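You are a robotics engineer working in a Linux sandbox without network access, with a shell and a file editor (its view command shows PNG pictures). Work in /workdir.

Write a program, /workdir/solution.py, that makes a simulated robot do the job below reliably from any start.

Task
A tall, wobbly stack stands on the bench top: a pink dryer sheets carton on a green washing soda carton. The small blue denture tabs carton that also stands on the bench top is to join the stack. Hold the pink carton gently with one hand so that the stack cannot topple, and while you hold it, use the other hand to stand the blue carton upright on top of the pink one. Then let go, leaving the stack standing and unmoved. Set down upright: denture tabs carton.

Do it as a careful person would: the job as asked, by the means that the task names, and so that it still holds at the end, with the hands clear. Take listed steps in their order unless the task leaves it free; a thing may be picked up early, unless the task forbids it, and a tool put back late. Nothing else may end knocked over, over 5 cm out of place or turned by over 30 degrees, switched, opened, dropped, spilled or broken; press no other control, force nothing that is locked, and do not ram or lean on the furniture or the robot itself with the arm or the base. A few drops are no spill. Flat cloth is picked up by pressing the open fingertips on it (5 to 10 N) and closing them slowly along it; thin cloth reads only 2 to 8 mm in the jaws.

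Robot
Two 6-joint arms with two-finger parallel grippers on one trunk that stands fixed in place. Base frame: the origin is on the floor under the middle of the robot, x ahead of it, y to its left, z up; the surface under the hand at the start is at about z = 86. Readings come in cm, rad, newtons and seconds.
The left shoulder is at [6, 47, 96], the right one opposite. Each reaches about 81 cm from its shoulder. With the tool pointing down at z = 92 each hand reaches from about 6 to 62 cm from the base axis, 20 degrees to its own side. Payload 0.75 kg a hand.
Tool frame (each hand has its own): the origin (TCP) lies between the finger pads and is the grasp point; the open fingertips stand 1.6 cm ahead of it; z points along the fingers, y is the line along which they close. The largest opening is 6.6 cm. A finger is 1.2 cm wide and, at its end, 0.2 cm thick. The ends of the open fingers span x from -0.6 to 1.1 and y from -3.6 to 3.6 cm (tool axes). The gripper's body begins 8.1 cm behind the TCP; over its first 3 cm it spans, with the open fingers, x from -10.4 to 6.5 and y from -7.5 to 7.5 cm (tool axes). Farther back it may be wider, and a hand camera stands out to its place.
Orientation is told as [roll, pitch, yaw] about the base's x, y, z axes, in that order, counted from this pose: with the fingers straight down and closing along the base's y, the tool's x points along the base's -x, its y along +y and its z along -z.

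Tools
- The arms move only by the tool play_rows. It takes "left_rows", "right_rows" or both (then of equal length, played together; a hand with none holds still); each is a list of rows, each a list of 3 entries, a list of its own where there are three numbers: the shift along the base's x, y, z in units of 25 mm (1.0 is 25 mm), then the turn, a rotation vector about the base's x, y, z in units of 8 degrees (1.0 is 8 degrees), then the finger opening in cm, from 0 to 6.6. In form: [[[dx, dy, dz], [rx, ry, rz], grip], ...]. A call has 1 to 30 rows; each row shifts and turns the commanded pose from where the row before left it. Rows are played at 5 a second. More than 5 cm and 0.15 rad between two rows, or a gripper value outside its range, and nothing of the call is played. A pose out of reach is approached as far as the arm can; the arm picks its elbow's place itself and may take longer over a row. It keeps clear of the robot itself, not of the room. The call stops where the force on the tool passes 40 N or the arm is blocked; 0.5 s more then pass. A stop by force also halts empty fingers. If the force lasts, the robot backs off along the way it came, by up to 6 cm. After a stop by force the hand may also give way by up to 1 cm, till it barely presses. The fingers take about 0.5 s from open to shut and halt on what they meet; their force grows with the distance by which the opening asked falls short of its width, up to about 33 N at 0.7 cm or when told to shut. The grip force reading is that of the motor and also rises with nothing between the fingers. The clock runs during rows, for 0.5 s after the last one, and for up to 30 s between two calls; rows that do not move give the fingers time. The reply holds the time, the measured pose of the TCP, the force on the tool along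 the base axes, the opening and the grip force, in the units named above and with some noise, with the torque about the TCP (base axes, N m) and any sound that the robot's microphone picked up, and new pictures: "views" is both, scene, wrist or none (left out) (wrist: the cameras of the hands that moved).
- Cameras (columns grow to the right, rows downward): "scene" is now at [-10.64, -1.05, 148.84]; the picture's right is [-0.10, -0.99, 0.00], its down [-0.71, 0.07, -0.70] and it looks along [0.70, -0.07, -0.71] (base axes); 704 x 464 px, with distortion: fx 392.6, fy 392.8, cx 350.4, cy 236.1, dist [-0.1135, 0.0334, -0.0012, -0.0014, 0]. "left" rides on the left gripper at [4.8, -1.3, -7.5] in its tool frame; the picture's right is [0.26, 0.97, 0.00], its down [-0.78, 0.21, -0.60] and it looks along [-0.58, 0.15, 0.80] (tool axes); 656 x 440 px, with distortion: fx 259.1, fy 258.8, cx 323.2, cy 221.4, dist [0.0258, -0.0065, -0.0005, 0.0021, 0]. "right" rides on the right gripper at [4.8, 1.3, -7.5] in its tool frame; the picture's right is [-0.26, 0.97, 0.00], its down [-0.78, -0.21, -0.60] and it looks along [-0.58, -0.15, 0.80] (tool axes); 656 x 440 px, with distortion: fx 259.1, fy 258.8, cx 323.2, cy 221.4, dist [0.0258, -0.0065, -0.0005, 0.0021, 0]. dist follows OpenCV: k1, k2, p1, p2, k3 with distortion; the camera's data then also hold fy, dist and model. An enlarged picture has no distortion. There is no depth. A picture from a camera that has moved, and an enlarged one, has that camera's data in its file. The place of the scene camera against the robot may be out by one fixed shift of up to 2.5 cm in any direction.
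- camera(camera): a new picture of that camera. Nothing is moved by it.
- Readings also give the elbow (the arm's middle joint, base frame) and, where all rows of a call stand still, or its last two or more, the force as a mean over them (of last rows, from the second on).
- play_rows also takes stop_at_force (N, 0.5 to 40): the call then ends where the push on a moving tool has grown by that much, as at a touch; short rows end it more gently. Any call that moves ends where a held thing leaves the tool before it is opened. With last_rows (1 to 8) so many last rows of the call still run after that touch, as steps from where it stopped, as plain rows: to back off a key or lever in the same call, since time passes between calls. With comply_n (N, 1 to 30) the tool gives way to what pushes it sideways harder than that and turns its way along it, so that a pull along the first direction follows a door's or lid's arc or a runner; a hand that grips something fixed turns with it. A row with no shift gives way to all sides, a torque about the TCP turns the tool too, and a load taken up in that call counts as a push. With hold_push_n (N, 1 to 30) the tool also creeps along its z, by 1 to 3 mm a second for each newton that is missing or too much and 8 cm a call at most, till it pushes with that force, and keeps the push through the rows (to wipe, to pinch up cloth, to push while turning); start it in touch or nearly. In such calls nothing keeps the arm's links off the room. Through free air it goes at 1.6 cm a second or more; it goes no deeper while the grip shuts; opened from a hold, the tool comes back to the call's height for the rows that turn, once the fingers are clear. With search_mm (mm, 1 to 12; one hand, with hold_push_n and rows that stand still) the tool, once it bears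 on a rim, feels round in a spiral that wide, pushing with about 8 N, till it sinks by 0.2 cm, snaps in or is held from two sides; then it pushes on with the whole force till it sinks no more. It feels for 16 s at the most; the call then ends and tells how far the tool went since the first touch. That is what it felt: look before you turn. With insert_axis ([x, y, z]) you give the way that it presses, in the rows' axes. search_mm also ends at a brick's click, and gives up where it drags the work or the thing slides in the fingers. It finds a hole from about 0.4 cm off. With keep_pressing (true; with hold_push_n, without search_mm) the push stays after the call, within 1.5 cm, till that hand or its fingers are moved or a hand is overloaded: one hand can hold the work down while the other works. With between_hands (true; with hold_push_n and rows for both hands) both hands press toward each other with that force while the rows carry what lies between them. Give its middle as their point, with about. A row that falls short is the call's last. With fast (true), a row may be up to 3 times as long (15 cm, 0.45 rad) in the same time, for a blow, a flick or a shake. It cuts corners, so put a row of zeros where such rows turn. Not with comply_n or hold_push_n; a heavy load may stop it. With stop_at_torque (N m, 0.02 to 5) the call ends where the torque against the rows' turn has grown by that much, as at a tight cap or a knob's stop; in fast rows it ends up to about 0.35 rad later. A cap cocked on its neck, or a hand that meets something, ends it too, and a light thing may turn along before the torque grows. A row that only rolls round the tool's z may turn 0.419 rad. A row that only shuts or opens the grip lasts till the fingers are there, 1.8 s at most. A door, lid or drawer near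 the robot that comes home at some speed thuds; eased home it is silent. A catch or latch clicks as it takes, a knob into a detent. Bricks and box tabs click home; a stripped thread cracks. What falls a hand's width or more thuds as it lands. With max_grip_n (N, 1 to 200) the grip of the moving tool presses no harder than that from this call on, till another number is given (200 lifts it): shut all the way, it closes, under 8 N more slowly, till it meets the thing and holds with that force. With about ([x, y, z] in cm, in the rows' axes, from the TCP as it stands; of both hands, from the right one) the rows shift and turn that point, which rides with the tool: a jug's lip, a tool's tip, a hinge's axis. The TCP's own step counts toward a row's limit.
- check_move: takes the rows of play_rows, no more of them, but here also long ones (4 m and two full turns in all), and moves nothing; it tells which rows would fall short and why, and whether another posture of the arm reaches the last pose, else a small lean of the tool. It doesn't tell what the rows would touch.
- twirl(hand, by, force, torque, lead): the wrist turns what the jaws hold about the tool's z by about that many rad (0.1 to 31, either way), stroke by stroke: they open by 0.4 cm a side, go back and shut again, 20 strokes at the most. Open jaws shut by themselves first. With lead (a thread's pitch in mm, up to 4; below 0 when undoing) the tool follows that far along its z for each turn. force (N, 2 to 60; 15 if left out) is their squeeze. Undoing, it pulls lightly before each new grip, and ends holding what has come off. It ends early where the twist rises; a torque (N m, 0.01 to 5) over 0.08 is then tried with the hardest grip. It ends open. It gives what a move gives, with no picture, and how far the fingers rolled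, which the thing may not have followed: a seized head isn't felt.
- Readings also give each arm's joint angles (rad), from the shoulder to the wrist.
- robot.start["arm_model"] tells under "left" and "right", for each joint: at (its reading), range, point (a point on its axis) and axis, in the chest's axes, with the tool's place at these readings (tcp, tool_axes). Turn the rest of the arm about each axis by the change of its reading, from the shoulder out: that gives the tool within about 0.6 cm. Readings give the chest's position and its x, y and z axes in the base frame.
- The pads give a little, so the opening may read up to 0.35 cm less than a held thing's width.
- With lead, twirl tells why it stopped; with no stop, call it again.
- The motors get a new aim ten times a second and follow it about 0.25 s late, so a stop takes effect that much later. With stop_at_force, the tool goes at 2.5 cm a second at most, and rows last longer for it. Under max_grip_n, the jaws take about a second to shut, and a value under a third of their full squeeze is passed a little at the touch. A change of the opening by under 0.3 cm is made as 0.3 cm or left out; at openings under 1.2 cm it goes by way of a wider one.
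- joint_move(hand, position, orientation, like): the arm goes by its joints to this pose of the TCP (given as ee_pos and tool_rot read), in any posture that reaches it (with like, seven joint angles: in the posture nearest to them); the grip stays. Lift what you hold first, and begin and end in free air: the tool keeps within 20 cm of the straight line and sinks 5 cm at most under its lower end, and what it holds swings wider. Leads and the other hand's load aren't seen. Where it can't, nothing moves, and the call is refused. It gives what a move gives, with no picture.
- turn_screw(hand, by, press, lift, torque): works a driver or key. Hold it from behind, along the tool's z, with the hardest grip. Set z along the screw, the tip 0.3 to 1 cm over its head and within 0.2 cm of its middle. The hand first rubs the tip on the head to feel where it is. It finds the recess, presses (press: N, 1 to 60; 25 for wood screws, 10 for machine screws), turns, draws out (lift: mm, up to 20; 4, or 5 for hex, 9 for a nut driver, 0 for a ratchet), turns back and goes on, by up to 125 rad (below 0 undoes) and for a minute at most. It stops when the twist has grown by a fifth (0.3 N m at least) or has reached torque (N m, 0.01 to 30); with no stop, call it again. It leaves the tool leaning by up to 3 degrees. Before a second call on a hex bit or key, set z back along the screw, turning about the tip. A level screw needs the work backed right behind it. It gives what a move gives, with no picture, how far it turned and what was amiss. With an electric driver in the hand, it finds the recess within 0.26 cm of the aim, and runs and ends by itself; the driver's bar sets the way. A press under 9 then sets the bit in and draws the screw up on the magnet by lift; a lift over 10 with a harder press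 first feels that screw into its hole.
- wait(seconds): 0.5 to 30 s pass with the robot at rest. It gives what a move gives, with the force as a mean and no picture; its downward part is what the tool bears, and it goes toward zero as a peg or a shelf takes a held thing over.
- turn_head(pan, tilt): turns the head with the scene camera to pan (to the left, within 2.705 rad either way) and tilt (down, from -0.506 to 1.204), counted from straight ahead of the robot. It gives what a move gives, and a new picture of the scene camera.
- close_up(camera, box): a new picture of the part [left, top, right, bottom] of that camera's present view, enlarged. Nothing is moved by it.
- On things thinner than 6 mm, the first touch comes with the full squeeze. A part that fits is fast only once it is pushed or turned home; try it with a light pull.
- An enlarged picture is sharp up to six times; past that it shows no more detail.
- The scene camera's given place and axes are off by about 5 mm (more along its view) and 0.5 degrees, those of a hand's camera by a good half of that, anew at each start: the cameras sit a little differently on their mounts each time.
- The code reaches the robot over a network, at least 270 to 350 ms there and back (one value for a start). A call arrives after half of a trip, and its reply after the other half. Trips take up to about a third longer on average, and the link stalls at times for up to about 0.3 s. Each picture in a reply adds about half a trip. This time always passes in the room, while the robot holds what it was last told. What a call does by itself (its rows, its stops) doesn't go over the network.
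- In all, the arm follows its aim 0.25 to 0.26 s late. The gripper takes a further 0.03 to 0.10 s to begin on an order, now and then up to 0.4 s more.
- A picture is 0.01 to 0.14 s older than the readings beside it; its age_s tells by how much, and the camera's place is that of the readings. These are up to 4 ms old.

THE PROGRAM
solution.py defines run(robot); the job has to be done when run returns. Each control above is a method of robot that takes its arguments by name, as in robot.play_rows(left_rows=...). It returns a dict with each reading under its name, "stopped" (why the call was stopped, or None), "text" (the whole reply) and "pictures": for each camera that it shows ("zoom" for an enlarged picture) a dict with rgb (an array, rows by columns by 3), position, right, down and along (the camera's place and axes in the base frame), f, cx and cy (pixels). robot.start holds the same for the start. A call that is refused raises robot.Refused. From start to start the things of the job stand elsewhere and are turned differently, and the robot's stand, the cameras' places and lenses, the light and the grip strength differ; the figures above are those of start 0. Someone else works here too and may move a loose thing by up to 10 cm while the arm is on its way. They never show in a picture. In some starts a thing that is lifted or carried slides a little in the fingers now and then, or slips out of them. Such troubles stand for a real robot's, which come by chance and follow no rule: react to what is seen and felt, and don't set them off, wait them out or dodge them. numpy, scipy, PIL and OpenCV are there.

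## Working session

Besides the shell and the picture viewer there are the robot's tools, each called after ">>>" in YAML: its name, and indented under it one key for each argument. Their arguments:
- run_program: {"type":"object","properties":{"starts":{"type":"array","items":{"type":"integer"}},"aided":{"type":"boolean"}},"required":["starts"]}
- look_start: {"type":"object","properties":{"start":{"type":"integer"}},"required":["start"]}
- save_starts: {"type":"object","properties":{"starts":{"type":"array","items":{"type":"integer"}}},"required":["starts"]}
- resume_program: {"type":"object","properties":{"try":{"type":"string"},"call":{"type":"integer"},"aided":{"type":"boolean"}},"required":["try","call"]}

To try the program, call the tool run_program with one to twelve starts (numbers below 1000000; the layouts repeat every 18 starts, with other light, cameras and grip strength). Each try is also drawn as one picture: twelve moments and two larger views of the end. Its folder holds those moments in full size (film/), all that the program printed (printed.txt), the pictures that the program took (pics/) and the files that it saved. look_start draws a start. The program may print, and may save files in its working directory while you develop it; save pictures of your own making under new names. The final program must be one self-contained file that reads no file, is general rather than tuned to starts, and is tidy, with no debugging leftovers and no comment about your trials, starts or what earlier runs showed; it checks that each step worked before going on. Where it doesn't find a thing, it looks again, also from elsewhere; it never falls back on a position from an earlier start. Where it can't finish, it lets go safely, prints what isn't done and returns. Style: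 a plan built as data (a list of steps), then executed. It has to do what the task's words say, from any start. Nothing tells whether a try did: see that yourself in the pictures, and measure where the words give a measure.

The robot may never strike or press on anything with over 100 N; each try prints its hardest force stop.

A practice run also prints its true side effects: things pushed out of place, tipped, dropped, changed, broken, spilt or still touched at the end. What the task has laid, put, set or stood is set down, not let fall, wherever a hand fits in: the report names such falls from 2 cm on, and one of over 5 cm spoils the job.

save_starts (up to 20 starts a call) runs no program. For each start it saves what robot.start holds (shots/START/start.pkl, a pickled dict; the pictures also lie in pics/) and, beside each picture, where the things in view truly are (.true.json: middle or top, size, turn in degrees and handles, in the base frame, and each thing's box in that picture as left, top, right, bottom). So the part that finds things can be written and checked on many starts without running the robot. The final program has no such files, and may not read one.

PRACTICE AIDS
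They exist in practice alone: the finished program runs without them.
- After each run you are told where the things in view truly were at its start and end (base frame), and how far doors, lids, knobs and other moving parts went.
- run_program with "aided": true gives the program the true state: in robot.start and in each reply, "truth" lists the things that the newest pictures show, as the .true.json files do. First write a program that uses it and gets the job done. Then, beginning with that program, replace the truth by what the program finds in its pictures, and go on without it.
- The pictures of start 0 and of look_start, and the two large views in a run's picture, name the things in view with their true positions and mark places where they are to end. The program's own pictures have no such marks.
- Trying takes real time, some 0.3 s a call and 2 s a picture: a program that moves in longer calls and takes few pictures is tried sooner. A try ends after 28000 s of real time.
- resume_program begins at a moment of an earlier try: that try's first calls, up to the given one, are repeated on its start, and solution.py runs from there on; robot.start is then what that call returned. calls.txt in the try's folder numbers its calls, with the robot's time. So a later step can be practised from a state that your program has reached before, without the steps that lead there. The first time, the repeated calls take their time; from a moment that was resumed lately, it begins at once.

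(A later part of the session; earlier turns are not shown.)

View /workdir/v/grid0.png

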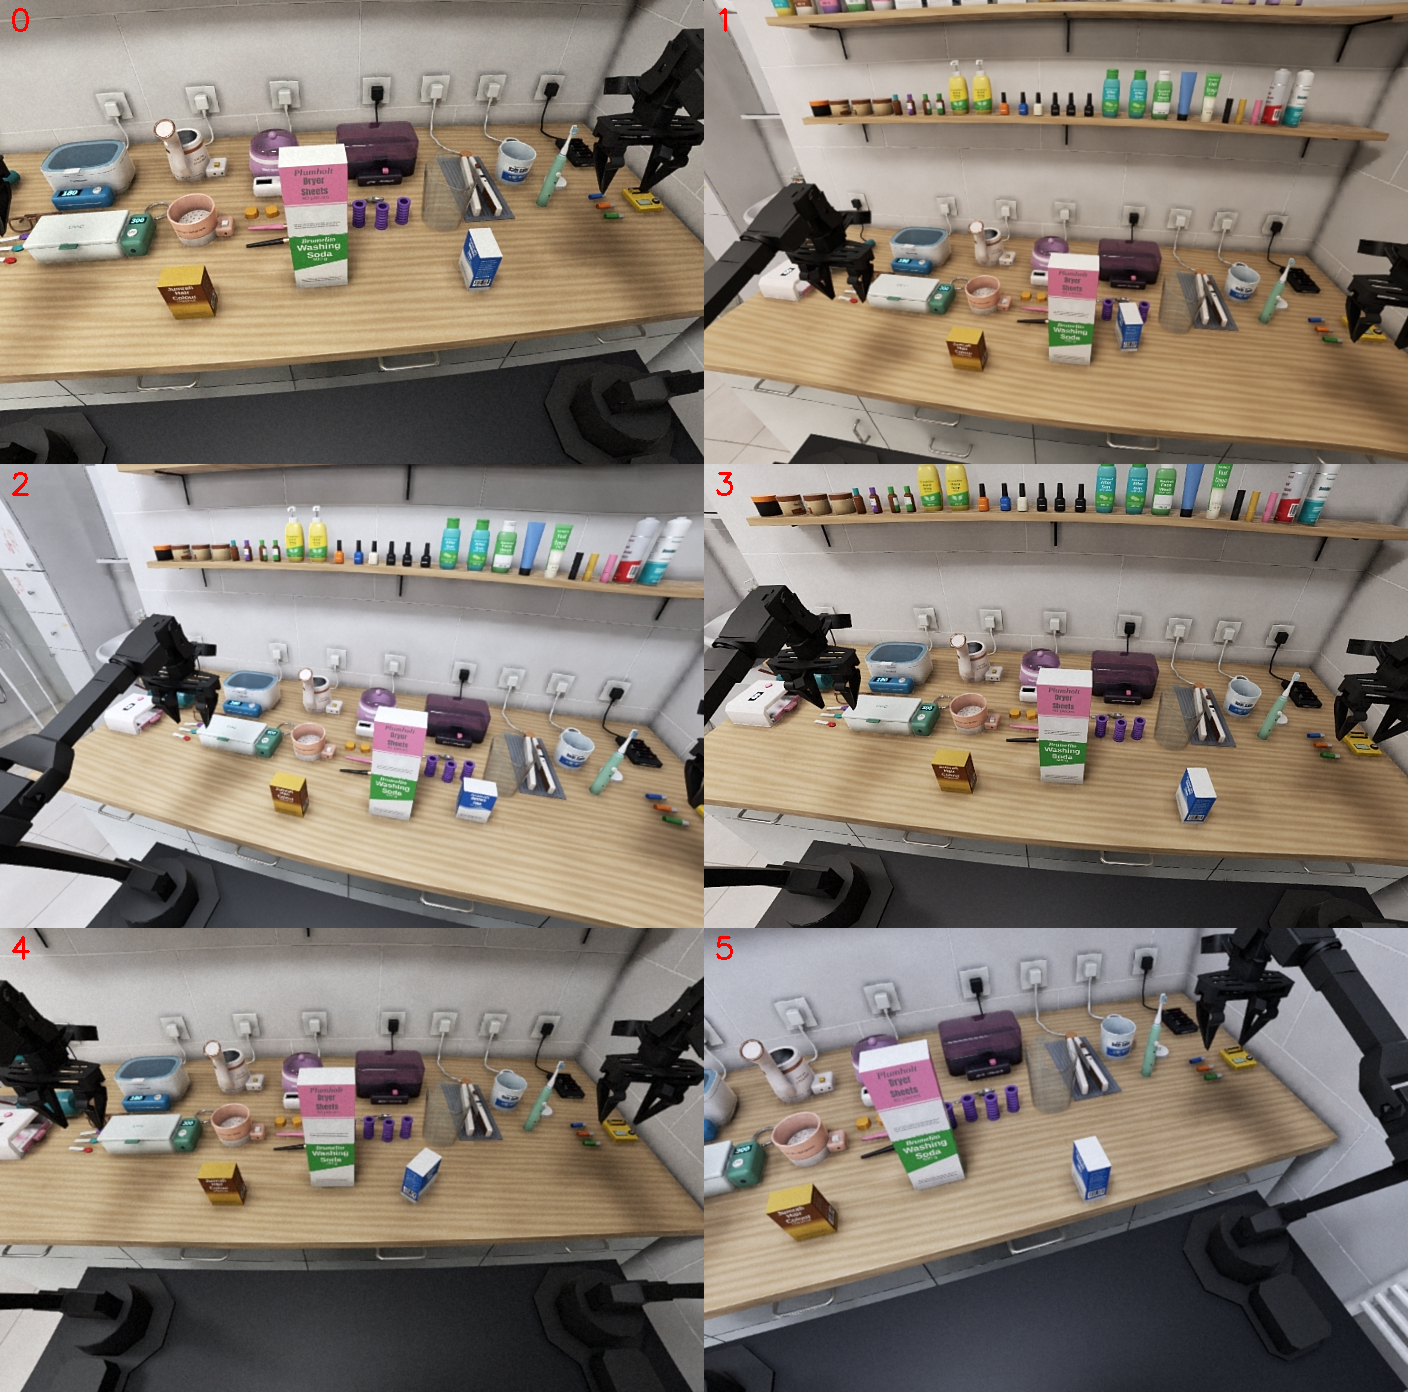

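View /workdir/v/grid1.png

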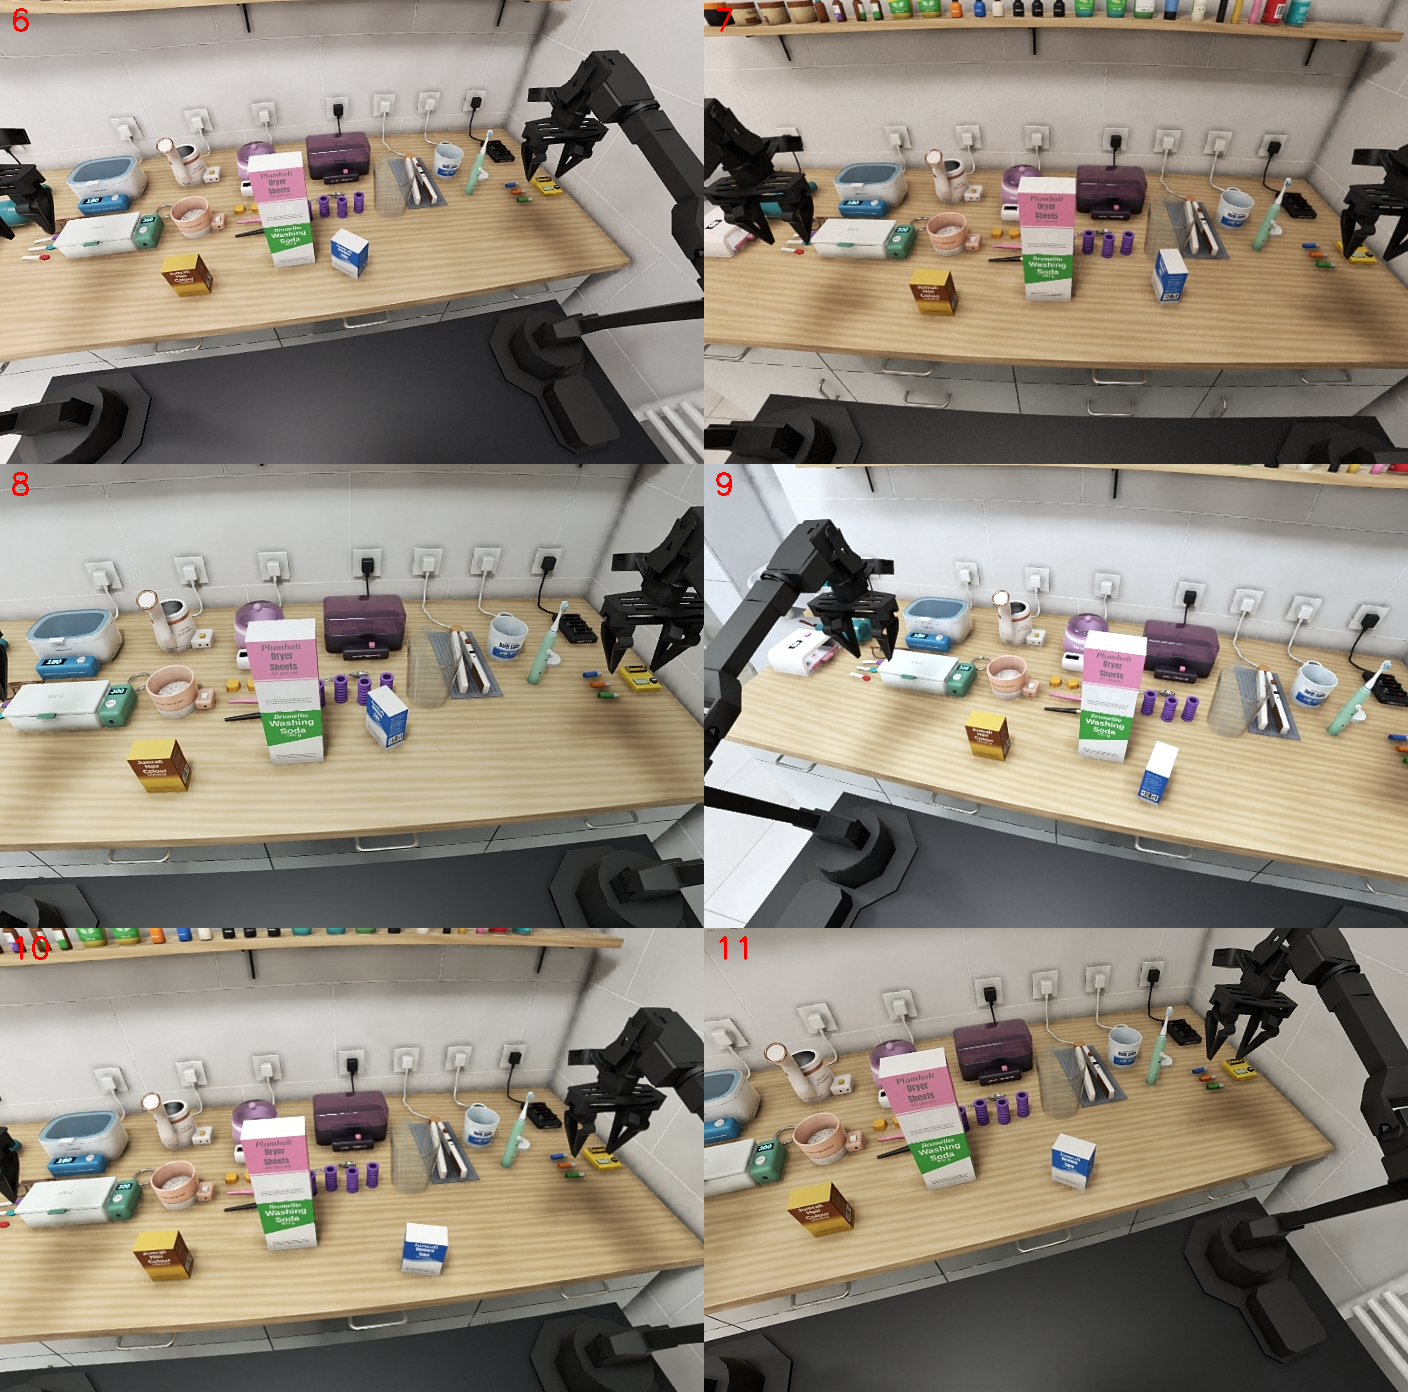

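View /workdir/v/grid2.png

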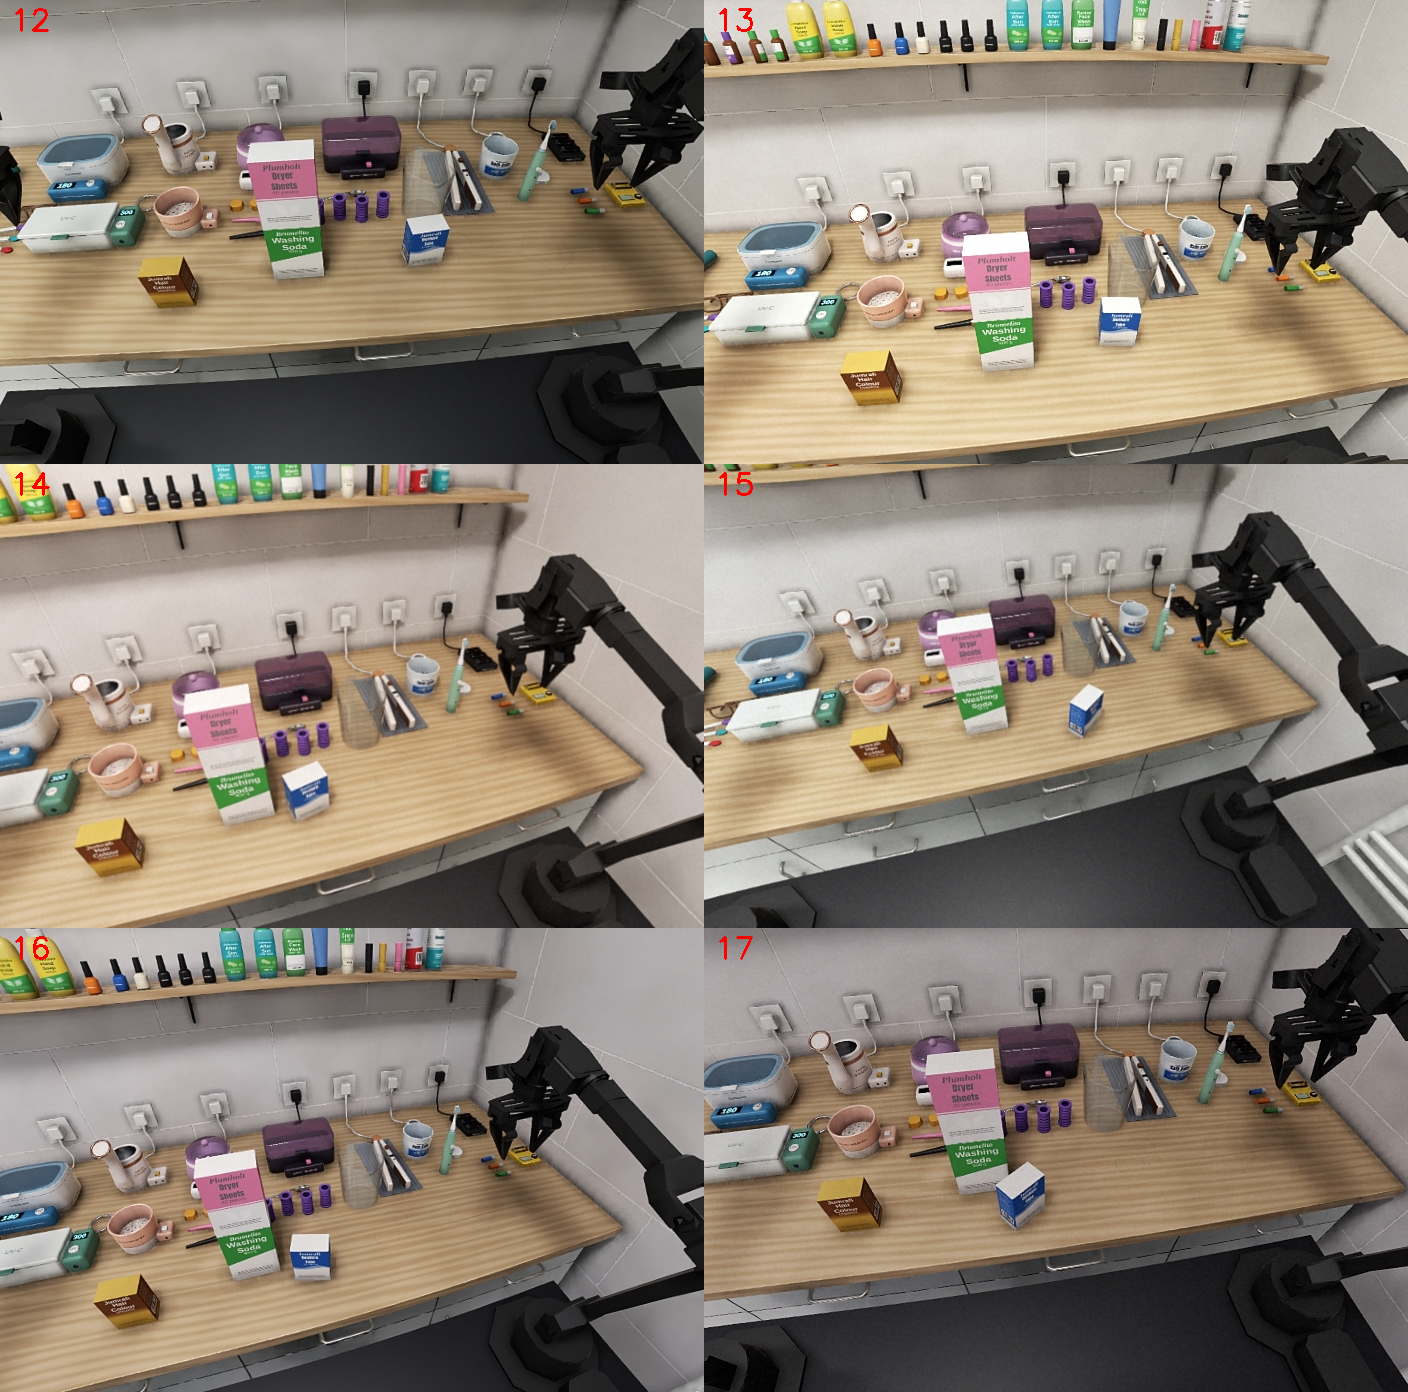

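```bash
mkdir -p /workdir/dev && cd /workdir/dev && cat > kin.py <<'EOF'
import numpy as np
from scipy.spatial.transform import Rotation as Rot
R0 = np.diag([-1.0, 1.0, -1.0])
def rot_of(rpy): return Rot.from_euler('xyz', rpy).as_matrix() @ R0
def rpy_of(R): return Rot.from_matrix(R @ R0).as_euler('xyz')
def rv(v): return Rot.from_rotvec(v).as_matrix()
def vr(R): return Rot.from_matrix(R).as_rotvec()
def aim(az, dip, cam_up):
    z = np.array([np.cos(az)*np.cos(dip), np.sin(az)*np.cos(dip), -np.sin(dip)])
    x = np.array([np.cos(az)*np.sin(dip), np.sin(az)*np.sin(dip), np.cos(dip)]) * (1 if cam_up else -1)
    return np.column_stack([x, np.cross(z, x), z])
class Model:
    def __init__(s, start, side):
        m = start['arm_model'][side]
        s.at = np.array(m['at']); s.rng = np.array(m['range'])
        s.pt = np.array(m['point']) + start['chest position']; s.ax = np.array(m['axis'])
        s.tcp = np.array(m['tcp']) + start['chest position']; s.R = np.array(m['tool_axes']).T
        s.idx = [0,1,3,4,5,6]
    def fk(s, q, jac=False):
        R = np.eye(3); t = np.zeros(3); P=[]; A=[]
        for i in s.idx:
            a = s.ax[i]/np.linalg.norm(s.ax[i])
            P.append(R@s.pt[i]+t); A.append(R@a)
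            Ri = rv(a*(q[i]-s.at[i]))
            t = t + R@(s.pt[i]-Ri@s.pt[i]); R = R@Ri
        p = R@s.tcp+t
        if jac:
            return p, R@s.R, np.array([np.r_[np.cross(a,p-o),a] for o,a in zip(P,A)]).T, P
        return p, R@s.R
    def ik(s, p, R, q):
        q = np.array(q,float)
        for _ in range(60):
            p0,Rc,J,P = s.fk(q,True)
            e = np.r_[p-p0, 20*vr(R@Rc.T)]; J = J*np.array([1,1,1,20,20,20])[:,None]
            if np.linalg.norm(e)<1e-3: break
            dq = J.T@np.linalg.solve(J@J.T+0.3*np.eye(6), e)
            dq *= min(1, 0.3/np.abs(dq).max())
            q[s.idx]+=dq; q=np.clip(q,s.rng[:,0],s.rng[:,1])
        return q, np.linalg.norm(e)
    def path(s, q, p, R, n=20):
        p0,Rc = s.fk(q); w=vr(R@Rc.T); worst=0; step=0
        for k in range(1,n+1):
            q2,e = s.ik(p0+(p-p0)*k/n, rv(w*k/n)@Rc, q); worst=max(worst,e); step=max(step,np.abs(q2-q).max()); q=q2
        return q,worst,step
EOF
cat > t1.py <<'EOF'
from kin import *
import pickle
np.set_printoptions(precision=2,suppress=True)
d=pickle.load(open('../shots/0/start.pkl','rb'))
L=Model(d,'left'); Rr=Model(d,'right')
r=np.radians
for up in (0,1):
  for dip in (0,15,30):
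    for p in ([41,14,108],[41,8.7,108],[46,3.7,108]):
        print('L',up,dip,p,L.path(L.at,np.array(p),aim(r(-90),r(dip),up)))
for up in (0,1):
  for az,dip in ((90,10),(90,15),(75,20),(60,25)):
    for c in ([41,0],[41,5],[46,5]):
        p=np.r_[c-2*np.array([np.cos(r(az)),np.sin(r(az))]),123.5]
        print('R',up,az,dip,c,Rr.path(Rr.at,p,aim(r(az),r(dip),up)))
EOF
python3 t1.py
```

```text
L 0 0 [41, 14, 108] (array([ 0.36,  0.21,  0.  ,  1.93,  1.77,  1.27, -2.17]), np.float64(0.0009531417586138694), np.float64(0.17443545704671792))
L 0 0 [41, 8.7, 108] (array([ 0.48,  0.27,  0.  ,  1.84,  1.83,  1.16, -2.16]), np.float64(0.000727586876656619), np.float64(0.19241959547322263))
L 0 0 [46, 3.7, 108] (array([ 0.53,  0.47,  0.  ,  1.52,  1.8 ,  1.09, -2.04]), np.float64(0.0008690419819413565), np.float64(0.1936280696125383))
L 0 15 [41, 14, 108] (array([ 0.37,  0.14,  0.  ,  1.84,  1.46,  1.13, -1.9 ]), np.float64(0.0009587713214759909), np.float64(0.14575349153858252))
L 0 15 [41, 8.7, 108] (array([ 0.5 ,  0.2 ,  0.  ,  1.74,  1.49,  1.02, -1.86]), np.float64(0.0009903543673900031), np.float64(0.1559258067800029))
L 0 15 [46, 3.7, 108] (array([ 0.54,  0.42,  0.  ,  1.41,  1.43,  0.99, -1.72]), np.float64(0.0008919557177412818), np.float64(0.14912328662838648))
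L 0 30 [41, 14, 108] (array([ 0.42,  0.11,  0.  ,  1.7 ,  1.1 ,  1.09, -1.58]), np.float64(0.0004917041448316139), np.float64(0.11751545727975832))
L 0 30 [41, 8.7, 108] (array([ 0.54,  0.19,  0.  ,  1.6 ,  1.08,  1.  , -1.49]), np.float64(0.0006535842094201284), np.float64(0.11995363087122324))
L 0 30 [46, 3.7, 108] (array([ 0.58,  0.43,  0.  ,  1.24,  1.01,  1.03, -1.35]), np.float64(0.0009437256230206887), np.float64(0.10937755810019578))
L 1 0 [41, 14, 108] (array([0.36, 0.21, 0.  , 1.93, 1.77, 1.27, 0.97]), np.float64(0.00044161598318767474), np.float64(0.12633945953547343))
L 1 0 [41, 8.7, 108] (array([0.48, 0.27, 0.  , 1.84, 1.83, 1.16, 0.98]), np.float64(0.0005542307016645795), np.float64(0.13569259576366366))
L 1 0 [46, 3.7, 108] (array([0.53, 0.47, 0.  , 1.52, 1.8 , 1.09, 1.1 ]), np.float64(0.0007176005973355949), np.float64(0.12476797811511431))
L 1 15 [41, 14, 108] (array([0.37, 0.14, 0.  , 1.84, 1.46, 1.13, 1.24]), np.float64(0.0003736394350400746), np.float64(0.1078315482297522))
L 1 15 [41, 8.7, 108] (array([0.5 , 0.2 , 0.  , 1.74, 1.49, 1.02, 1.28]), np.float64(0.0005054060709938632), np.float64(0.11831026759766478))
L 1 15 [46, 3.7, 108] (array([0.54, 0.42, 0.  , 1.41, 1.43, 0.99, 1.42]), np.float64(0.0006857187972877477), np.float64(0.12769606700164698))
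L 1 30 [41, 14, 108] (array([0.42, 0.11, 0.  , 1.7 , 1.1 , 1.09, 1.56]), np.float64(0.0003334317217408633), np.float64(0.11682506477255851))
L 1 30 [41, 8.7, 108] (array([0.54, 0.19, 0.  , 1.6 , 1.08, 1.  , 1.65]), np.float64(0.00044280598394943045), np.float64(0.12734561545090425))
L 1 30 [46, 3.7, 108] (array([0.58, 0.43, 0.  , 1.24, 1.01, 1.03, 1.79]), np.float64(0.000615702873487924), np.float64(0.1366940365516921))
R 0 90 10 [41, 0] (array([ 0.63,  0.26,  0.  ,  1.2 ,  1.28,  0.98, -1.31]), np.float64(0.0009950000563590676), np.float64(0.11982791413363703))
R 0 90 10 [41, 5] (array([ 0.71,  0.38,  0.  ,  1.  ,  1.2 ,  0.92, -1.2 ]), np.float64(0.0009310928058573927), np.float64(0.13831179699632234))
R 0 90 10 [46, 5] (array([ 0.65,  0.59,  0.  ,  0.66,  1.15,  1.04, -1.08]), np.float64(0.0009530259697429064), np.float64(0.22980375602141367))
R 0 90 15 [41, 0] (array([ 0.63,  0.28,  0.  ,  1.11,  1.14,  1.03, -1.18]), np.float64(0.0008478583118357263), np.float64(0.1057399013066469))
R 0 90 15 [41, 5] (array([ 0.72,  0.41,  0.  ,  0.9 ,  1.05,  0.99, -1.06]), np.float64(0.0008657703627967888), np.float64(0.1491044307777899))
R 0 90 15 [46, 5] (array([ 0.66,  0.67,  0.  ,  0.46,  1.  ,  1.14, -0.91]), np.float64(0.0009816841139401776), np.float64(0.30736816899613084))
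R 0 75 20 [41, 0] (array([ 0.74,  0.16,  0.  ,  1.23,  0.81,  0.78, -0.86]), np.float64(0.0007053377090600372), np.float64(0.10740278612956089))
R 0 75 20 [41, 5] (array([ 0.82,  0.3 ,  0.  ,  1.02,  0.68,  0.77, -0.71]), np.float64(0.0008835789132162305), np.float64(0.10196193430857448))
R 0 75 20 [46, 5] (array([ 0.75,  0.47,  0.  ,  0.75,  0.7 ,  0.89, -0.7 ]), np.float64(0.000732641400604747), np.float64(0.15869123404981011))
R 0 60 25 [41, 0] (array([ 0.87,  0.12,  0.  ,  1.22,  0.25,  0.69, -0.27]), np.float64(0.0005046272567892716), np.float64(0.07634828154590537))
R 0 60 25 [41, 5] (array([ 0.95,  0.28,  0.  ,  1.  ,  0.14,  0.74, -0.14]), np.float64(0.0009336909725481302), np.float64(0.08722547079058385))
R 0 60 25 [46, 5] (array([ 0.86,  0.43,  0.  ,  0.76,  0.23,  0.84, -0.24]), np.float64(0.0008006326006976492), np.float64(0.13105156561479647))
R 1 90 10 [41, 0] (array([0.63, 0.26, 0.  , 1.2 , 1.28, 0.98, 1.83]), np.float64(0.0007088791204942339), np.float64(0.13047663096803314))
R 1 90 10 [41, 5] (array([0.71, 0.38, 0.  , 1.  , 1.2 , 0.92, 1.94]), np.float64(0.0009000828430835758), np.float64(0.1403343523513769))
R 1 90 10 [46, 5] (array([0.65, 0.59, 0.  , 0.66, 1.15, 1.03, 2.06]), np.float64(0.000935332566024884), np.float64(0.13975941056520602))
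R 1 90 15 [41, 0] (array([0.63, 0.28, 0.  , 1.11, 1.14, 1.03, 1.96]), np.float64(0.0006806649309486155), np.float64(0.13357360236220303))
R 1 90 15 [41, 5] (array([0.72, 0.41, 0.  , 0.9 , 1.06, 0.99, 2.08]), np.float64(0.000869518569265953), np.float64(0.143442827244332))
R 1 90 15 [46, 5] (array([0.65, 0.67, 0.  , 0.46, 1.01, 1.14, 2.23]), np.float64(0.000908000458451509), np.float64(0.14284277824853964))
R 1 75 20 [41, 0] (array([0.74, 0.16, 0.  , 1.23, 0.81, 0.78, 2.28]), np.float64(0.0008087530532857158), np.float64(0.1443339771499608))
R 1 75 20 [41, 5] (array([0.82, 0.3 , 0.  , 1.03, 0.69, 0.76, 2.43]), np.float64(0.0008352622376129799), np.float64(0.1542477872013957))
R 1 75 20 [46, 5] (array([0.75, 0.47, 0.  , 0.75, 0.7 , 0.89, 2.44]), np.float64(0.0008503187256159474), np.float64(0.15366741853095725))
R 1 60 25 [41, 0] (array([0.87, 0.12, 0.  , 1.22, 0.25, 0.69, 2.87]), np.float64(0.0008428385820219572), np.float64(0.222892128590646))
R 1 60 25 [41, 5] (array([0.95, 0.28, 0.  , 1.  , 0.14, 0.74, 3.  ]), np.float64(0.0007860788284072539), np.float64(0.22302190722874649))
R 1 60 25 [46, 5] (array([0.86, 0.43, 0.  , 0.76, 0.23, 0.84, 2.9 ]), np.float64(0.0009762785708595743), np.float64(0.20531775009396735))
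```

```bash
cd /workdir/dev && cat > ex1.py <<'EOF'
import pickle
LOG=[]
def rec(tag, r, show=False):
    LOG.append((tag, r))
    if show: print('----',tag); print(r['text'])
    return r
class Arm:
    def __init__(s, robot, side):
        s.robot=robot; s.side=side
        s.p=np.array(robot.start[side+'_ee_pos']); s.R=rot_of(robot.start[side+'_tool_rot']); s.g=6.6
    def go(s, p, R=None, step=2.5, hold=2, tag='', show=False, **kw):
        p=np.array(p,float); R=s.R if R is None else R
        w=vr(R@s.R.T); n=int(max(1,np.ceil(np.linalg.norm(p-s.p)/step),np.ceil(np.linalg.norm(w)/0.12)))
        rows=[[list((p-s.p)/n/2.5), list(np.degrees(w)/n/8), s.g]]*n+[[[0,0,0],[0,0,0],s.g]]*hold
        rows=[[[float(a) for a in r[0]],[float(a) for a in r[1]],float(r[2])] for r in rows]
        while rows:
            r=s.robot.play_rows(**{s.side+'_rows':rows[:30]}, **(kw if len(rows)<=30 else {})); rows=rows[30:]
        s.p=p; s.R=R
        rec(tag,r,show)
        print(tag, s.side, 't',r['time_s'],'cmd',p.round(2),'err',(np.array(r[s.side+'_ee_pos'])-p).round(2),'rot err deg',np.degrees(vr(rot_of(r[s.side+'_tool_rot'])@R.T)).round(2),'F',r[s.side+'_contact_force'],r['stopped'])
        return r
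def run(robot):
    rad=np.radians
    print([k for k in robot.start])
    T={t['name']:t for t in robot.start['truth']} if isinstance(robot.start['truth'],list) else None
    rec('start',robot.start)
    pink=np.array(T['dryer sheets box']['centre']); blue=np.array(T['denture tabs box']['centre'])
    b=T['denture tabs box']['box']; rec('zoom blue',robot.close_up(camera='scene',box=[b[0]-30,b[1]-15,b[2]+30,b[3]+15]),True)
    b=T['dryer sheets box']['box']; rec('zoom pink',robot.close_up(camera='scene',box=[b[0]-60,b[1]-15,b[2]+60,b[3]+70]))
    L=Arm(robot,'left'); Rr=Arm(robot,'right')
    L.go([pink[0],pink[1]+22,116],aim(rad(-90),rad(10),False),tag='Ldn far',views='both',show=True)
    for i in range(2): L.go(L.p,tag='still')
    L.go([pink[0],pink[1]+14,110],tag='Ldn 14',views='both')
    L.go([pink[0],pink[1]+9,110],tag='Ldn 9',views='both')
    L.go([pink[0],pink[1]+22,120],tag='back')
    L.go(L.p,aim(rad(-90),rad(10),False)@rv([0,0,-1.5]) if False else rv(np.array([0,-np.cos(rad(10)),-np.sin(rad(10))])*-1.57)@L.R,tag='half',views='both')
    L.go(L.p,aim(rad(-90),rad(10),True),tag='Lup far',views='both')
    L.go([pink[0],pink[1]+14,112],tag='Lup 14',views='both')
    L.go([pink[0],pink[1]+9,112],tag='Lup 9',views='both')
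    for d in ([0.1,0,0],[0.1,0,0],[0.1,0,0],[0.1,0,0],[0.1,0,0],[0.1,0,0],[-0.1,0,0],[-0.1,0,0],[-0.1,0,0],[-0.1,0,0],[-0.1,0,0],[-0.1,0,0],[-0.1,0,0],[-0.1,0,0],[-0.1,0,0],[-0.1,0,0]):
        L.go(L.p+d,tag='nudge',views='wrist')
    Rr.go([pink[0],pink[1]-22,124],aim(rad(90),rad(15),False),tag='Rdn far',views='both')
    rec('zoomR',robot.close_up(camera='scene',box=[352,0,704,232]))
    Rr.go([pink[0],pink[1]-4,124],tag='Rdn over',views='both')
    pickle.dump(LOG,open('log.pkl','wb'))
EOF
cat kin.py ex1.py > ../solution.py
```

```text
(no output)
```

>>> run_program:
  starts: [0]
  aided: true

```text
start 0: the program crashed; ended at 0 s after 0 calls; force stops 0; side effects: none; picture: runs/002_start0/film.png
truly, at the start (base frame, cm): dryer sheets box middle [41.0, 0.0, 108.5], turned -90.0 degrees; denture tabs box middle [37.6, -32.0, 91.2], turned 178.0 degrees; toothbrush head middle [58.8, -58.0, 104.9], turned -90.0 degrees; hair colour box middle [35.0, 25.0, 91.2], turned -90.0 degrees; ultraviolet steriliser box start button middle [52.8, 40.9, 91.2], slid to -0.0 (shut 0.0, open 0.3); ultraviolet steriliser box lid middle [54.9, 54.0, 91.7], turned to -0.0 degrees (shut 0.0, open 100.0); electric toothbrush power button middle [57.4, -58.0, 96.5], slid to -0.0 (shut 0.0, open 0.3); ultraviolet steriliser box middle [55.0, 51.6, 88.5], turned -90.0 degrees; electric toothbrush middle [59.0, -58.0, 93.5], turned -90.0 degrees; bench jug middle [57.5, -30.0, 93.2], turned 0.0 degrees; brush washer pad middle [57.0, 28.0, 89.3], turned to 0.0 degrees (shut 0.0, open 360.0); brush washer middle [57.0, 26.5, 89.8], turned -90.0 degrees
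truly, at the end (base frame, cm): dryer sheets box middle [41.0, 0.0, 108.5], turned -90.0 degrees; denture tabs box middle [37.6, -32.0, 91.2], turned 178.0 degrees; toothbrush head middle [58.8, -58.0, 104.9], turned -90.0 degrees; hair colour box middle [35.0, 25.0, 91.2], turned -90.0 degrees; ultraviolet steriliser box start button middle [52.8, 40.9, 91.2], slid to -0.0 (shut 0.0, open 0.3); ultraviolet steriliser box lid middle [54.9, 54.0, 91.7], turned to -0.0 degrees (shut 0.0, open 100.0); electric toothbrush power button middle [57.4, -58.0, 96.5], slid to -0.0 (shut 0.0, open 0.3); ultraviolet steriliser box middle [55.0, 51.6, 88.5], turned -90.0 degrees; electric toothbrush middle [59.0, -58.0, 93.5], turned -90.0 degrees; bench jug middle [57.5, -30.0, 93.2], turned 0.0 degrees; brush washer pad middle [57.0, 28.0, 89.3], turned to 0.0 degrees (shut 0.0, open 360.0); brush washer middle [57.0, 26.5, 89.8], turned -90.0 degrees
truly, parts that move: ultraviolet steriliser box start button slides from 0 (shut) to 3 (open) mm: -0 at the start, -0 to -0 on the way, -0 at the end; ultraviolet steriliser box lid turns from 0 (shut) to 100 (open) degrees: -0 at the start, -0 to -0 on the way, -0 at the end; electric toothbrush power button slides from 0 (shut) to 3 (open) mm: -0 at the start, -0 to -0 on the way, -0 at the end; brush washer pad turns from 0 (shut) to 360 (open) degrees: 0 at the start, 0 to 0 on the way, 0 at the end
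['stopped', 'text', 'time_s', 'left_ee_pos', 'left_tool_rot', 'left_contact_force', 'left_torque', 'left_grip_width', 'left_grip_force', 'left_joint angles', 'left_elbow', 'right_ee_pos', 'right_tool_rot', 'right_contact_force', 'right_torque', 'right_grip_width', 'right_grip_force', 'right_joint angles', 'right_elbow', 'chest position', 'chest axes', 'head pan, tilt', 'truth', 'pictures', 'arm_model']
Traceback (most recent call last):
  File "solution.py", line 72, in run
    b=T['denture tabs box']['box']; rec('zoom blue',robot.close_up(camera='scene',box=[b[0]-30,b[1]-15,b[2]+30,b[3]+15]),True)
      ~~~~~~~~~~~~~~~~~~~~~^^^^^^^
KeyError: 'box'
```

```bash
cd /workdir/dev && python3 - <<'EOF'
s=open('ex1.py').read()
s=s.replace("b=T['denture tabs box']['box'];","print(T['denture tabs box']); b=[458, 228, 503, 291];").replace("b=T['dryer sheets box']['box'];","b=[277, 144, 348, 237];")
open('ex1.py','w').write(s)
EOF
cat kin.py ex1.py > ../solution.py
```

```text
(no output)
```

>>> run_program:
  starts: [0]
  aided: true

```text
start 0: the program ran to its end; ended at 63 s after 31 calls; force stops 0; side effects: none; picture: runs/003_start0/film.png
truly, at the start (base frame, cm): dryer sheets box middle [41.0, 0.0, 108.5], turned -90.0 degrees; denture tabs box middle [37.6, -32.0, 91.2], turned 178.0 degrees; toothbrush head middle [58.8, -58.0, 104.9], turned -90.0 degrees; hair colour box middle [35.0, 25.0, 91.2], turned -90.0 degrees; ultraviolet steriliser box start button middle [52.8, 40.9, 91.2], slid to -0.0 (shut 0.0, open 0.3); ultraviolet steriliser box lid middle [54.9, 54.0, 91.7], turned to -0.0 degrees (shut 0.0, open 100.0); electric toothbrush power button middle [57.4, -58.0, 96.5], slid to -0.0 (shut 0.0, open 0.3); ultraviolet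 steriliser box middle [55.0, 51.6, 88.5], turned -90.0 degrees; electric toothbrush middle [59.0, -58.0, 93.5], turned -90.0 degrees; bench jug middle [57.5, -30.0, 93.2], turned 0.0 degrees; brush washer pad middle [57.0, 28.0, 89.3], turned to 0.0 degrees (shut 0.0, open 360.0); brush washer middle [57.0, 26.5, 89.8], turned -90.0 degrees
truly, at the end (base frame, cm): dryer sheets box middle [41.0, 0.0, 108.5], turned -90.0 degrees; denture tabs box middle [37.6, -32.0, 91.2], turned 178.0 degrees; washing soda box middle [41.0, 0.0, 93.5], turned -90.0 degrees; make-up brush middle [51.3, 9.0, 87.0], turned -86.0 degrees; hair colour box middle [35.0, 25.0, 91.2], turned -90.0 degrees; make-up brush middle [56.2, 9.0, 87.0], turned -95.0 degrees; heated roller middle [56.2, -9.7, 89.0], turned -90.0 degrees; wax block middle [62.0, 6.0, 86.7], turned -50.0 degrees; wax block middle [62.0, 11.0, 86.7], turned -70.0 degrees; brush washer middle [57.0, 26.5, 89.8], turned -90.0 degrees; heated roller middle [55.0, -14.9, 89.0], turned -90.0 degrees; heated roller middle [56.2, -20.1, 89.0], turned -90.0 degrees; teaspoon middle [63.0, -10.0, 86.7], turned -86.0 degrees; ultraviolet steriliser box start button middle [52.8, 40.9, 91.2], slid to -0.0 (shut 0.0, open 0.3); wax warmer lid middle [79.0, 10.0, 96.3], turned to -0.0 degrees (shut 0.0, open 105.0); wax warmer middle [77.0, 10.0, 90.2], turned -90.0 degrees
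truly, parts that move: ultraviolet steriliser box start button slides from 0 (shut) to 3 (open) mm: -0 at the start, -0 to -0 on the way, -0 at the end; ultraviolet steriliser box lid turns from 0 (shut) to 100 (open) degrees: -0 at the start, -0 to -0 on the way, -0 at the end; electric toothbrush power button slides from 0 (shut) to 3 (open) mm: -0 at the start, -0 to -0 on the way, -0 at the end; brush washer pad turns from 0 (shut) to 360 (open) degrees: 0 at the start, 0 to 0 on the way, 0 at the end; brush washer switch slides from 0 (shut) to 18 (open) mm: 0 at the start, 0 to 0 on the way, 0 at the end; wax warmer lid turns from 0 (shut) to 105 (open) degrees: -0 at the start, -0 to -0 on the way, -0 at the end
rr deg [1.52 1.49 0.03] F [2.3, -1.1, -2.6] None
Lup 14 left t 26.6 cmd [ 41.  14. 112.] err [-0.18  0.2   0.11] rot err deg [ 1.28 -0.07 -0.17] F [2.1, 2.2, 5.9] None
Lup 9 left t 28.6 cmd [ 41.   9. 112.] err [-0.31  0.24 -0.43] rot err deg [ 1.62  0.26 -0.31] F [-11.7, 8.3, -2.1] None
nudge left t 30.3 cmd [ 41.1   9.  112. ] err [-0.31  0.17 -0.45] rot err deg [ 1.62  0.3  -0.25] F [-11.7, 8.5, -1.9] None
nudge left t 31.9 cmd [ 41.2   9.  112. ] err [-0.32  0.14 -0.42] rot err deg [ 1.62  0.3  -0.19] F [-12.6, 6.9, -2.7] None
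nudge left t 33.5 cmd [ 41.3   9.  112. ] err [-0.29  0.06 -0.5 ] rot err deg [ 1.61  0.44 -0.12] F [-13.5, 5.6, -2.3] None
nudge left t 35.1 cmd [ 41.4   9.  112. ] err [-0.35  0.05 -0.49] rot err deg [ 1.56  0.42 -0.18] F [-13.0, 5.7, -1.4] None
nudge left t 36.7 cmd [ 41.5   9.  112. ] err [-0.27 -0.02 -0.46] rot err deg [ 1.5   0.36 -0.07] F [-13.6, 5.2, -2.6] None
nudge left t 38.3 cmd [ 41.6   9.  112. ] err [-0.3  -0.02 -0.4 ] rot err deg [1.38 0.37 0.04] F [-13.0, 5.5, -2.8] None
nudge left t 39.9 cmd [ 41.5   9.  112. ] err [-0.18 -0.03 -0.38] rot err deg [ 1.39  0.35 -0.07] F [-5.4, 3.7, 0.2] None
nudge left t 41.5 cmd [ 41.4   9.  112. ] err [-0.07 -0.03 -0.38] rot err deg [ 1.39  0.35 -0.07] F [-4.7, 2.3, 0.8] None
nudge left t 43.1 cmd [ 41.3   9.  112. ] err [ 0.03 -0.03 -0.41] rot err deg [1.44 0.38 0.04] F [5.0, -2.2, 3.7] None
nudge left t 44.6 cmd [ 41.2   9.  112. ] err [ 0.12 -0.03 -0.45] rot err deg [ 1.5   0.44 -0.12] F [3.7, -1.0, 3.4] None
nudge left t 46.2 cmd [ 41.1   9.  112. ] err [ 0.15 -0.02 -0.64] rot err deg [ 1.6   0.66 -0.05] F [7.6, -3.7, 3.1] None
nudge left t 47.8 cmd [ 41.   9. 112.] err [ 0.17 -0.01 -0.81] rot err deg [ 1.76  0.91 -0.08] F [9.3, -2.5, 2.6] None
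nudge left t 49.4 cmd [ 40.9   9.  112. ] err [ 0.22 -0.02 -0.93] rot err deg [ 1.75  1.02 -0.07] F [10.3, -3.1, 2.0] None
nudge left t 51.0 cmd [ 40.8   9.  112. ] err [ 0.24 -0.04 -1.04] rot err deg [ 1.86  1.07 -0.12] F [10.8, -3.2, 2.3] None
nudge left t 52.6 cmd [ 40.7   9.  112. ] err [ 0.29 -0.07 -1.08] rot err deg [ 1.85  1.13 -0.18] F [10.1, -3.3, 1.2] None
nudge left t 54.2 cmd [ 40.6   9.  112. ] err [ 0.29 -0.1  -1.26] rot err deg [ 1.96  1.26 -0.16] F [12.0, -4.4, 1.2] None
Rdn far right t 59.0 cmd [ 41. -22. 124.] err [ 0.   -0.05 -0.43] rot err deg [ 0.05  1.17 -0.6 ] F [-14.0, -1.7, -8.4] None
Rdn over right t 62.6 cmd [ 41.  -4. 124.] err [-0.06  0.   -0.63] rot err deg [-0.08  0.94 -0.23] F [-15.3, -12.4, -9.1] None
```

```bash
cd /workdir/runs/003_start0; ls . pics | head -120 | tr '\n' ' '; cat printed.txt | head -90; cat calls.txt | head -20
```

```text
.: calls.txt film film.png log.pkl pics printed.txt solution.py  pics: 000_left.json 000_left.png 000_right.json 000_right.png 000_scene.json 000_scene.png 001_zoom.json 001_zoom.png 002_zoom.json 002_zoom.png 003_left.json 003_left.png 003_scene.json 003_scene.png 006_left.json 006_left.png 006_scene.json 006_scene.png 007_left.json 007_left.png 007_scene.json 007_scene.png 009_left.json 009_left.png 009_scene.json 009_scene.png 010_left.json 010_left.png 010_scene.json 010_scene.png 011_left.json 011_left.png 011_scene.json 011_scene.png 012_left.json 012_left.png 012_scene.json 012_scene.png 013_left.json 013_left.png 014_left.json 014_left.png 015_left.json 015_left.png 016_left.json 016_left.png 018_left.json 018_left.png 019_left.json 019_left.png 020_left.json 020_left.png 021_left.json 021_left.png 023_left.json 023_left.png 024_left.json 024_left.png 025_left.json 025_left.png 026_left.json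 026_left.png 028_left.json 028_left.png 029_left.json 029_left.png 030_left.json 030_left.png 031_left.json 031_left.png 033_right.json 033_right.png 033_scene.json 033_scene.png 034_zoom.json 034_zoom.png 035_right.json 035_right.png 035_scene.json 035_scene.png ['stopped', 'text', 'time_s', 'left_ee_pos', 'left_tool_rot', 'left_contact_force', 'left_torque', 'left_grip_width', 'left_grip_force', 'left_joint angles', 'left_elbow', 'right_ee_pos', 'right_tool_rot', 'right_contact_force', 'right_torque', 'right_grip_width', 'right_grip_force', 'right_joint angles', 'right_elbow', 'chest position', 'chest axes', 'head pan, tilt', 'truth', 'pictures', 'arm_model']
{'name': 'denture tabs box', 'centre': [37.6, -32.0, 91.2], 'size': [7.8, 4.5, 10.5], 'yaw': 178.0, 'tilt': 0, 'foot_top_z': [86.0, 96.5]}
---- zoom blue
4.81 times; it has an f, cx and cy of its own
---- Ldn far
time_s: 5.5
left_ee_pos: [40.83, 22.19, 115.59]
left_tool_rot: [-0.108, -1.4, -1.461]
left_contact_force: [-12.3, 1.9, -4.0]
left_mean force: [-12.48, 1.2, -3.66]
left_torque: [0.26, -0.04, 0.4]
left_grip_width: 6.6
left_grip_force: 0.1
left_joint angles: [0.147, 0.003, 0.0, 1.803, 1.436, 1.391, -1.763]
left_elbow: [12.0, 46.1, 126.0]
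right_ee_pos: [30.05, -46.98, 115.85]
right_tool_rot: [0.002, 0.007, 0.004]
right_contact_force: [-0.7, -1.1, -1.0]
right_mean force: [-0.51, -0.29, -0.67]
right_torque: [0.05, -0.21, 0.01]
right_grip_width: 6.6
right_grip_force: 0.1
right_joint angles: [0.0, -0.335, 0.0, 1.583, 0.002, 1.902, -0.003]
right_elbow: [1.69, -46.98, 126.3]
left joints allow a turn about the tool's z of: [1.222, -4.712]
chest position: [0.02, -0.0, 95.99]
chest axes: [[1.0, 0.0, 0.0], [0.0, 1.0, 0.0], [0.0, 0.0, 1.0]]
head pan, tilt: [-0.105, 0.791]
Ldn far left t 5.5 cmd [ 41.  22. 116.] err [-0.17  0.19 -0.41] rot err deg [-0.27  1.05  0.19] F [-12.3, 1.9, -4.0] None
still left t 7.2 cmd [ 41.  22. 116.] err [-0.16  0.17 -0.37] rot err deg [-0.27  1.    0.19] F [-10.7, 1.4, -2.2] None
still left t 8.6 cmd [ 41.  22. 116.] err [-0.19  0.11 -0.36] rot err deg [-0.26  0.96  0.02] F [-6.4, 2.1, -1.0] None
Ldn 14 left t 10.7 cmd [ 41.  14. 110.] err [-0.2   0.02 -0.01] rot err deg [-0.39  0.18 -0.17] F [1.8, 0.5, 5.8] None
Ldn 9 left t 12.6 cmd [ 41.   9. 110.] err [-0.36  0.08 -0.51] rot err deg [ 0.06  0.47 -0.26] F [-11.3, 8.5, -1.3] None
back left t 15.6 cmd [ 41.  22. 120.] err [ 0.54 -0.21 -1.61] rot err deg [-0.2   2.35  0.02] F [1.0, -2.2, -6.6] None
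half left t 19.7 cmd [ 41.  22. 120.] err [ 0.48 -0.08 -1.32] rot err deg [0.58 2.17 0.68] F [6.6, 0.6, -4.1] None
Lup far left t 24.1 cmd [ 41.  22. 120.] err [ 0.33 -0.08 -0.94] rot err deg [1.52 1.49 0.03] F [2.3, -1.1, -2.6] None
Lup 14 left t 26.6 cmd [ 41.  14. 112.] err [-0.18  0.2   0.11] rot err deg [ 1.28 -0.07 -0.17] F [2.1, 2.2, 5.9] None
Lup 9 left t 28.6 cmd [ 41.   9. 112.] err [-0.31  0.24 -0.43] rot err deg [ 1.62  0.26 -0.31] F [-11.7, 8.3, -2.1] None
nudge left t 30.3 cmd [ 41.1   9.  112. ] err [-0.31  0.17 -0.45] rot err deg [ 1.62  0.3  -0.25] F [-11.7, 8.5, -1.9] None
nudge left t 31.9 cmd [ 41.2   9.  112. ] err [-0.32  0.14 -0.42] rot err deg [ 1.62  0.3  -0.19] F [-12.6, 6.9, -2.7] None
nudge left t 33.5 cmd [ 41.3   9.  112. ] err [-0.29  0.06 -0.5 ] rot err deg [ 1.61  0.44 -0.12] F [-13.5, 5.6, -2.3] None
nudge left t 35.1 cmd [ 41.4   9.  112. ] err [-0.35  0.05 -0.49] rot err deg [ 1.56  0.42 -0.18] F [-13.0, 5.7, -1.4] None
nudge left t 36.7 cmd [ 41.5   9.  112. ] err [-0.27 -0.02 -0.46] rot err deg [ 1.5   0.36 -0.07] F [-13.6, 5.2, -2.6] None
nudge left t 38.3 cmd [ 41.6   9.  112. ] err [-0.3  -0.02 -0.4 ] rot err deg [1.38 0.37 0.04] F [-13.0, 5.5, -2.8] None
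nudge left t 39.9 cmd [ 41.5   9.  112. ] err [-0.18 -0.03 -0.38] rot err deg [ 1.39  0.35 -0.07] F [-5.4, 3.7, 0.2] None
nudge left t 41.5 cmd [ 41.4   9.  112. ] err [-0.07 -0.03 -0.38] rot err deg [ 1.39  0.35 -0.07] F [-4.7, 2.3, 0.8] None
nudge left t 43.1 cmd [ 41.3   9.  112. ] err [ 0.03 -0.03 -0.41] rot err deg [1.44 0.38 0.04] F [5.0, -2.2, 3.7] None
nudge left t 44.6 cmd [ 41.2   9.  112. ] err [ 0.12 -0.03 -0.45] rot err deg [ 1.5   0.44 -0.12] F [3.7, -1.0, 3.4] None
nudge left t 46.2 cmd [ 41.1   9.  112. ] err [ 0.15 -0.02 -0.64] rot err deg [ 1.6   0.66 -0.05] F [7.6, -3.7, 3.1] None
nudge left t 47.8 cmd [ 41.   9. 112.] err [ 0.17 -0.01 -0.81] rot err deg [ 1.76  0.91 -0.08] F [9.3, -2.5, 2.6] None
nudge left t 49.4 cmd [ 40.9   9.  112. ] err [ 0.22 -0.02 -0.93] rot err deg [ 1.75  1.02 -0.07] F [10.3, -3.1, 2.0] None
nudge left t 51.0 cmd [ 40.8   9.  112. ] err [ 0.24 -0.04 -1.04] rot err deg [ 1.86  1.07 -0.12] F [10.8, -3.2, 2.3] None
nudge left t 52.6 cmd [ 40.7   9.  112. ] err [ 0.29 -0.07 -1.08] rot err deg [ 1.85  1.13 -0.18] F [10.1, -3.3, 1.2] None
nudge left t 54.2 cmd [ 40.6   9.  112. ] err [ 0.29 -0.1  -1.26] rot err deg [ 1.96  1.26 -0.16] F [12.0, -4.4, 1.2] None
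Rdn far right t 59.0 cmd [ 41. -22. 124.] err [ 0.   -0.05 -0.43] rot err deg [ 0.05  1.17 -0.6 ] F [-14.0, -1.7, -8.4] None
Rdn over right t 62.6 cmd [ 41.  -4. 124.] err [-0.06  0.   -0.63] rot err deg [-0.08  0.94 -0.23] F [-15.3, -12.4, -9.1] None
1 0.2 s close_up
2 0.7 s close_up
3 5.5 s play_rows
4 7.2 s play_rows
5 8.6 s play_rows
6 10.7 s play_rows
7 12.6 s play_rows
8 15.6 s play_rows
9 19.7 s play_rows
10 24.1 s play_rows
11 26.6 s play_rows
12 28.6 s play_rows
13 30.3 s play_rows
14 31.9 s play_rows
15 33.5 s play_rows
16 35.1 s play_rows
17 36.7 s play_rows
18 38.3 s play_rows
19 39.9 s play_rows
20 41.5 s play_rows
```

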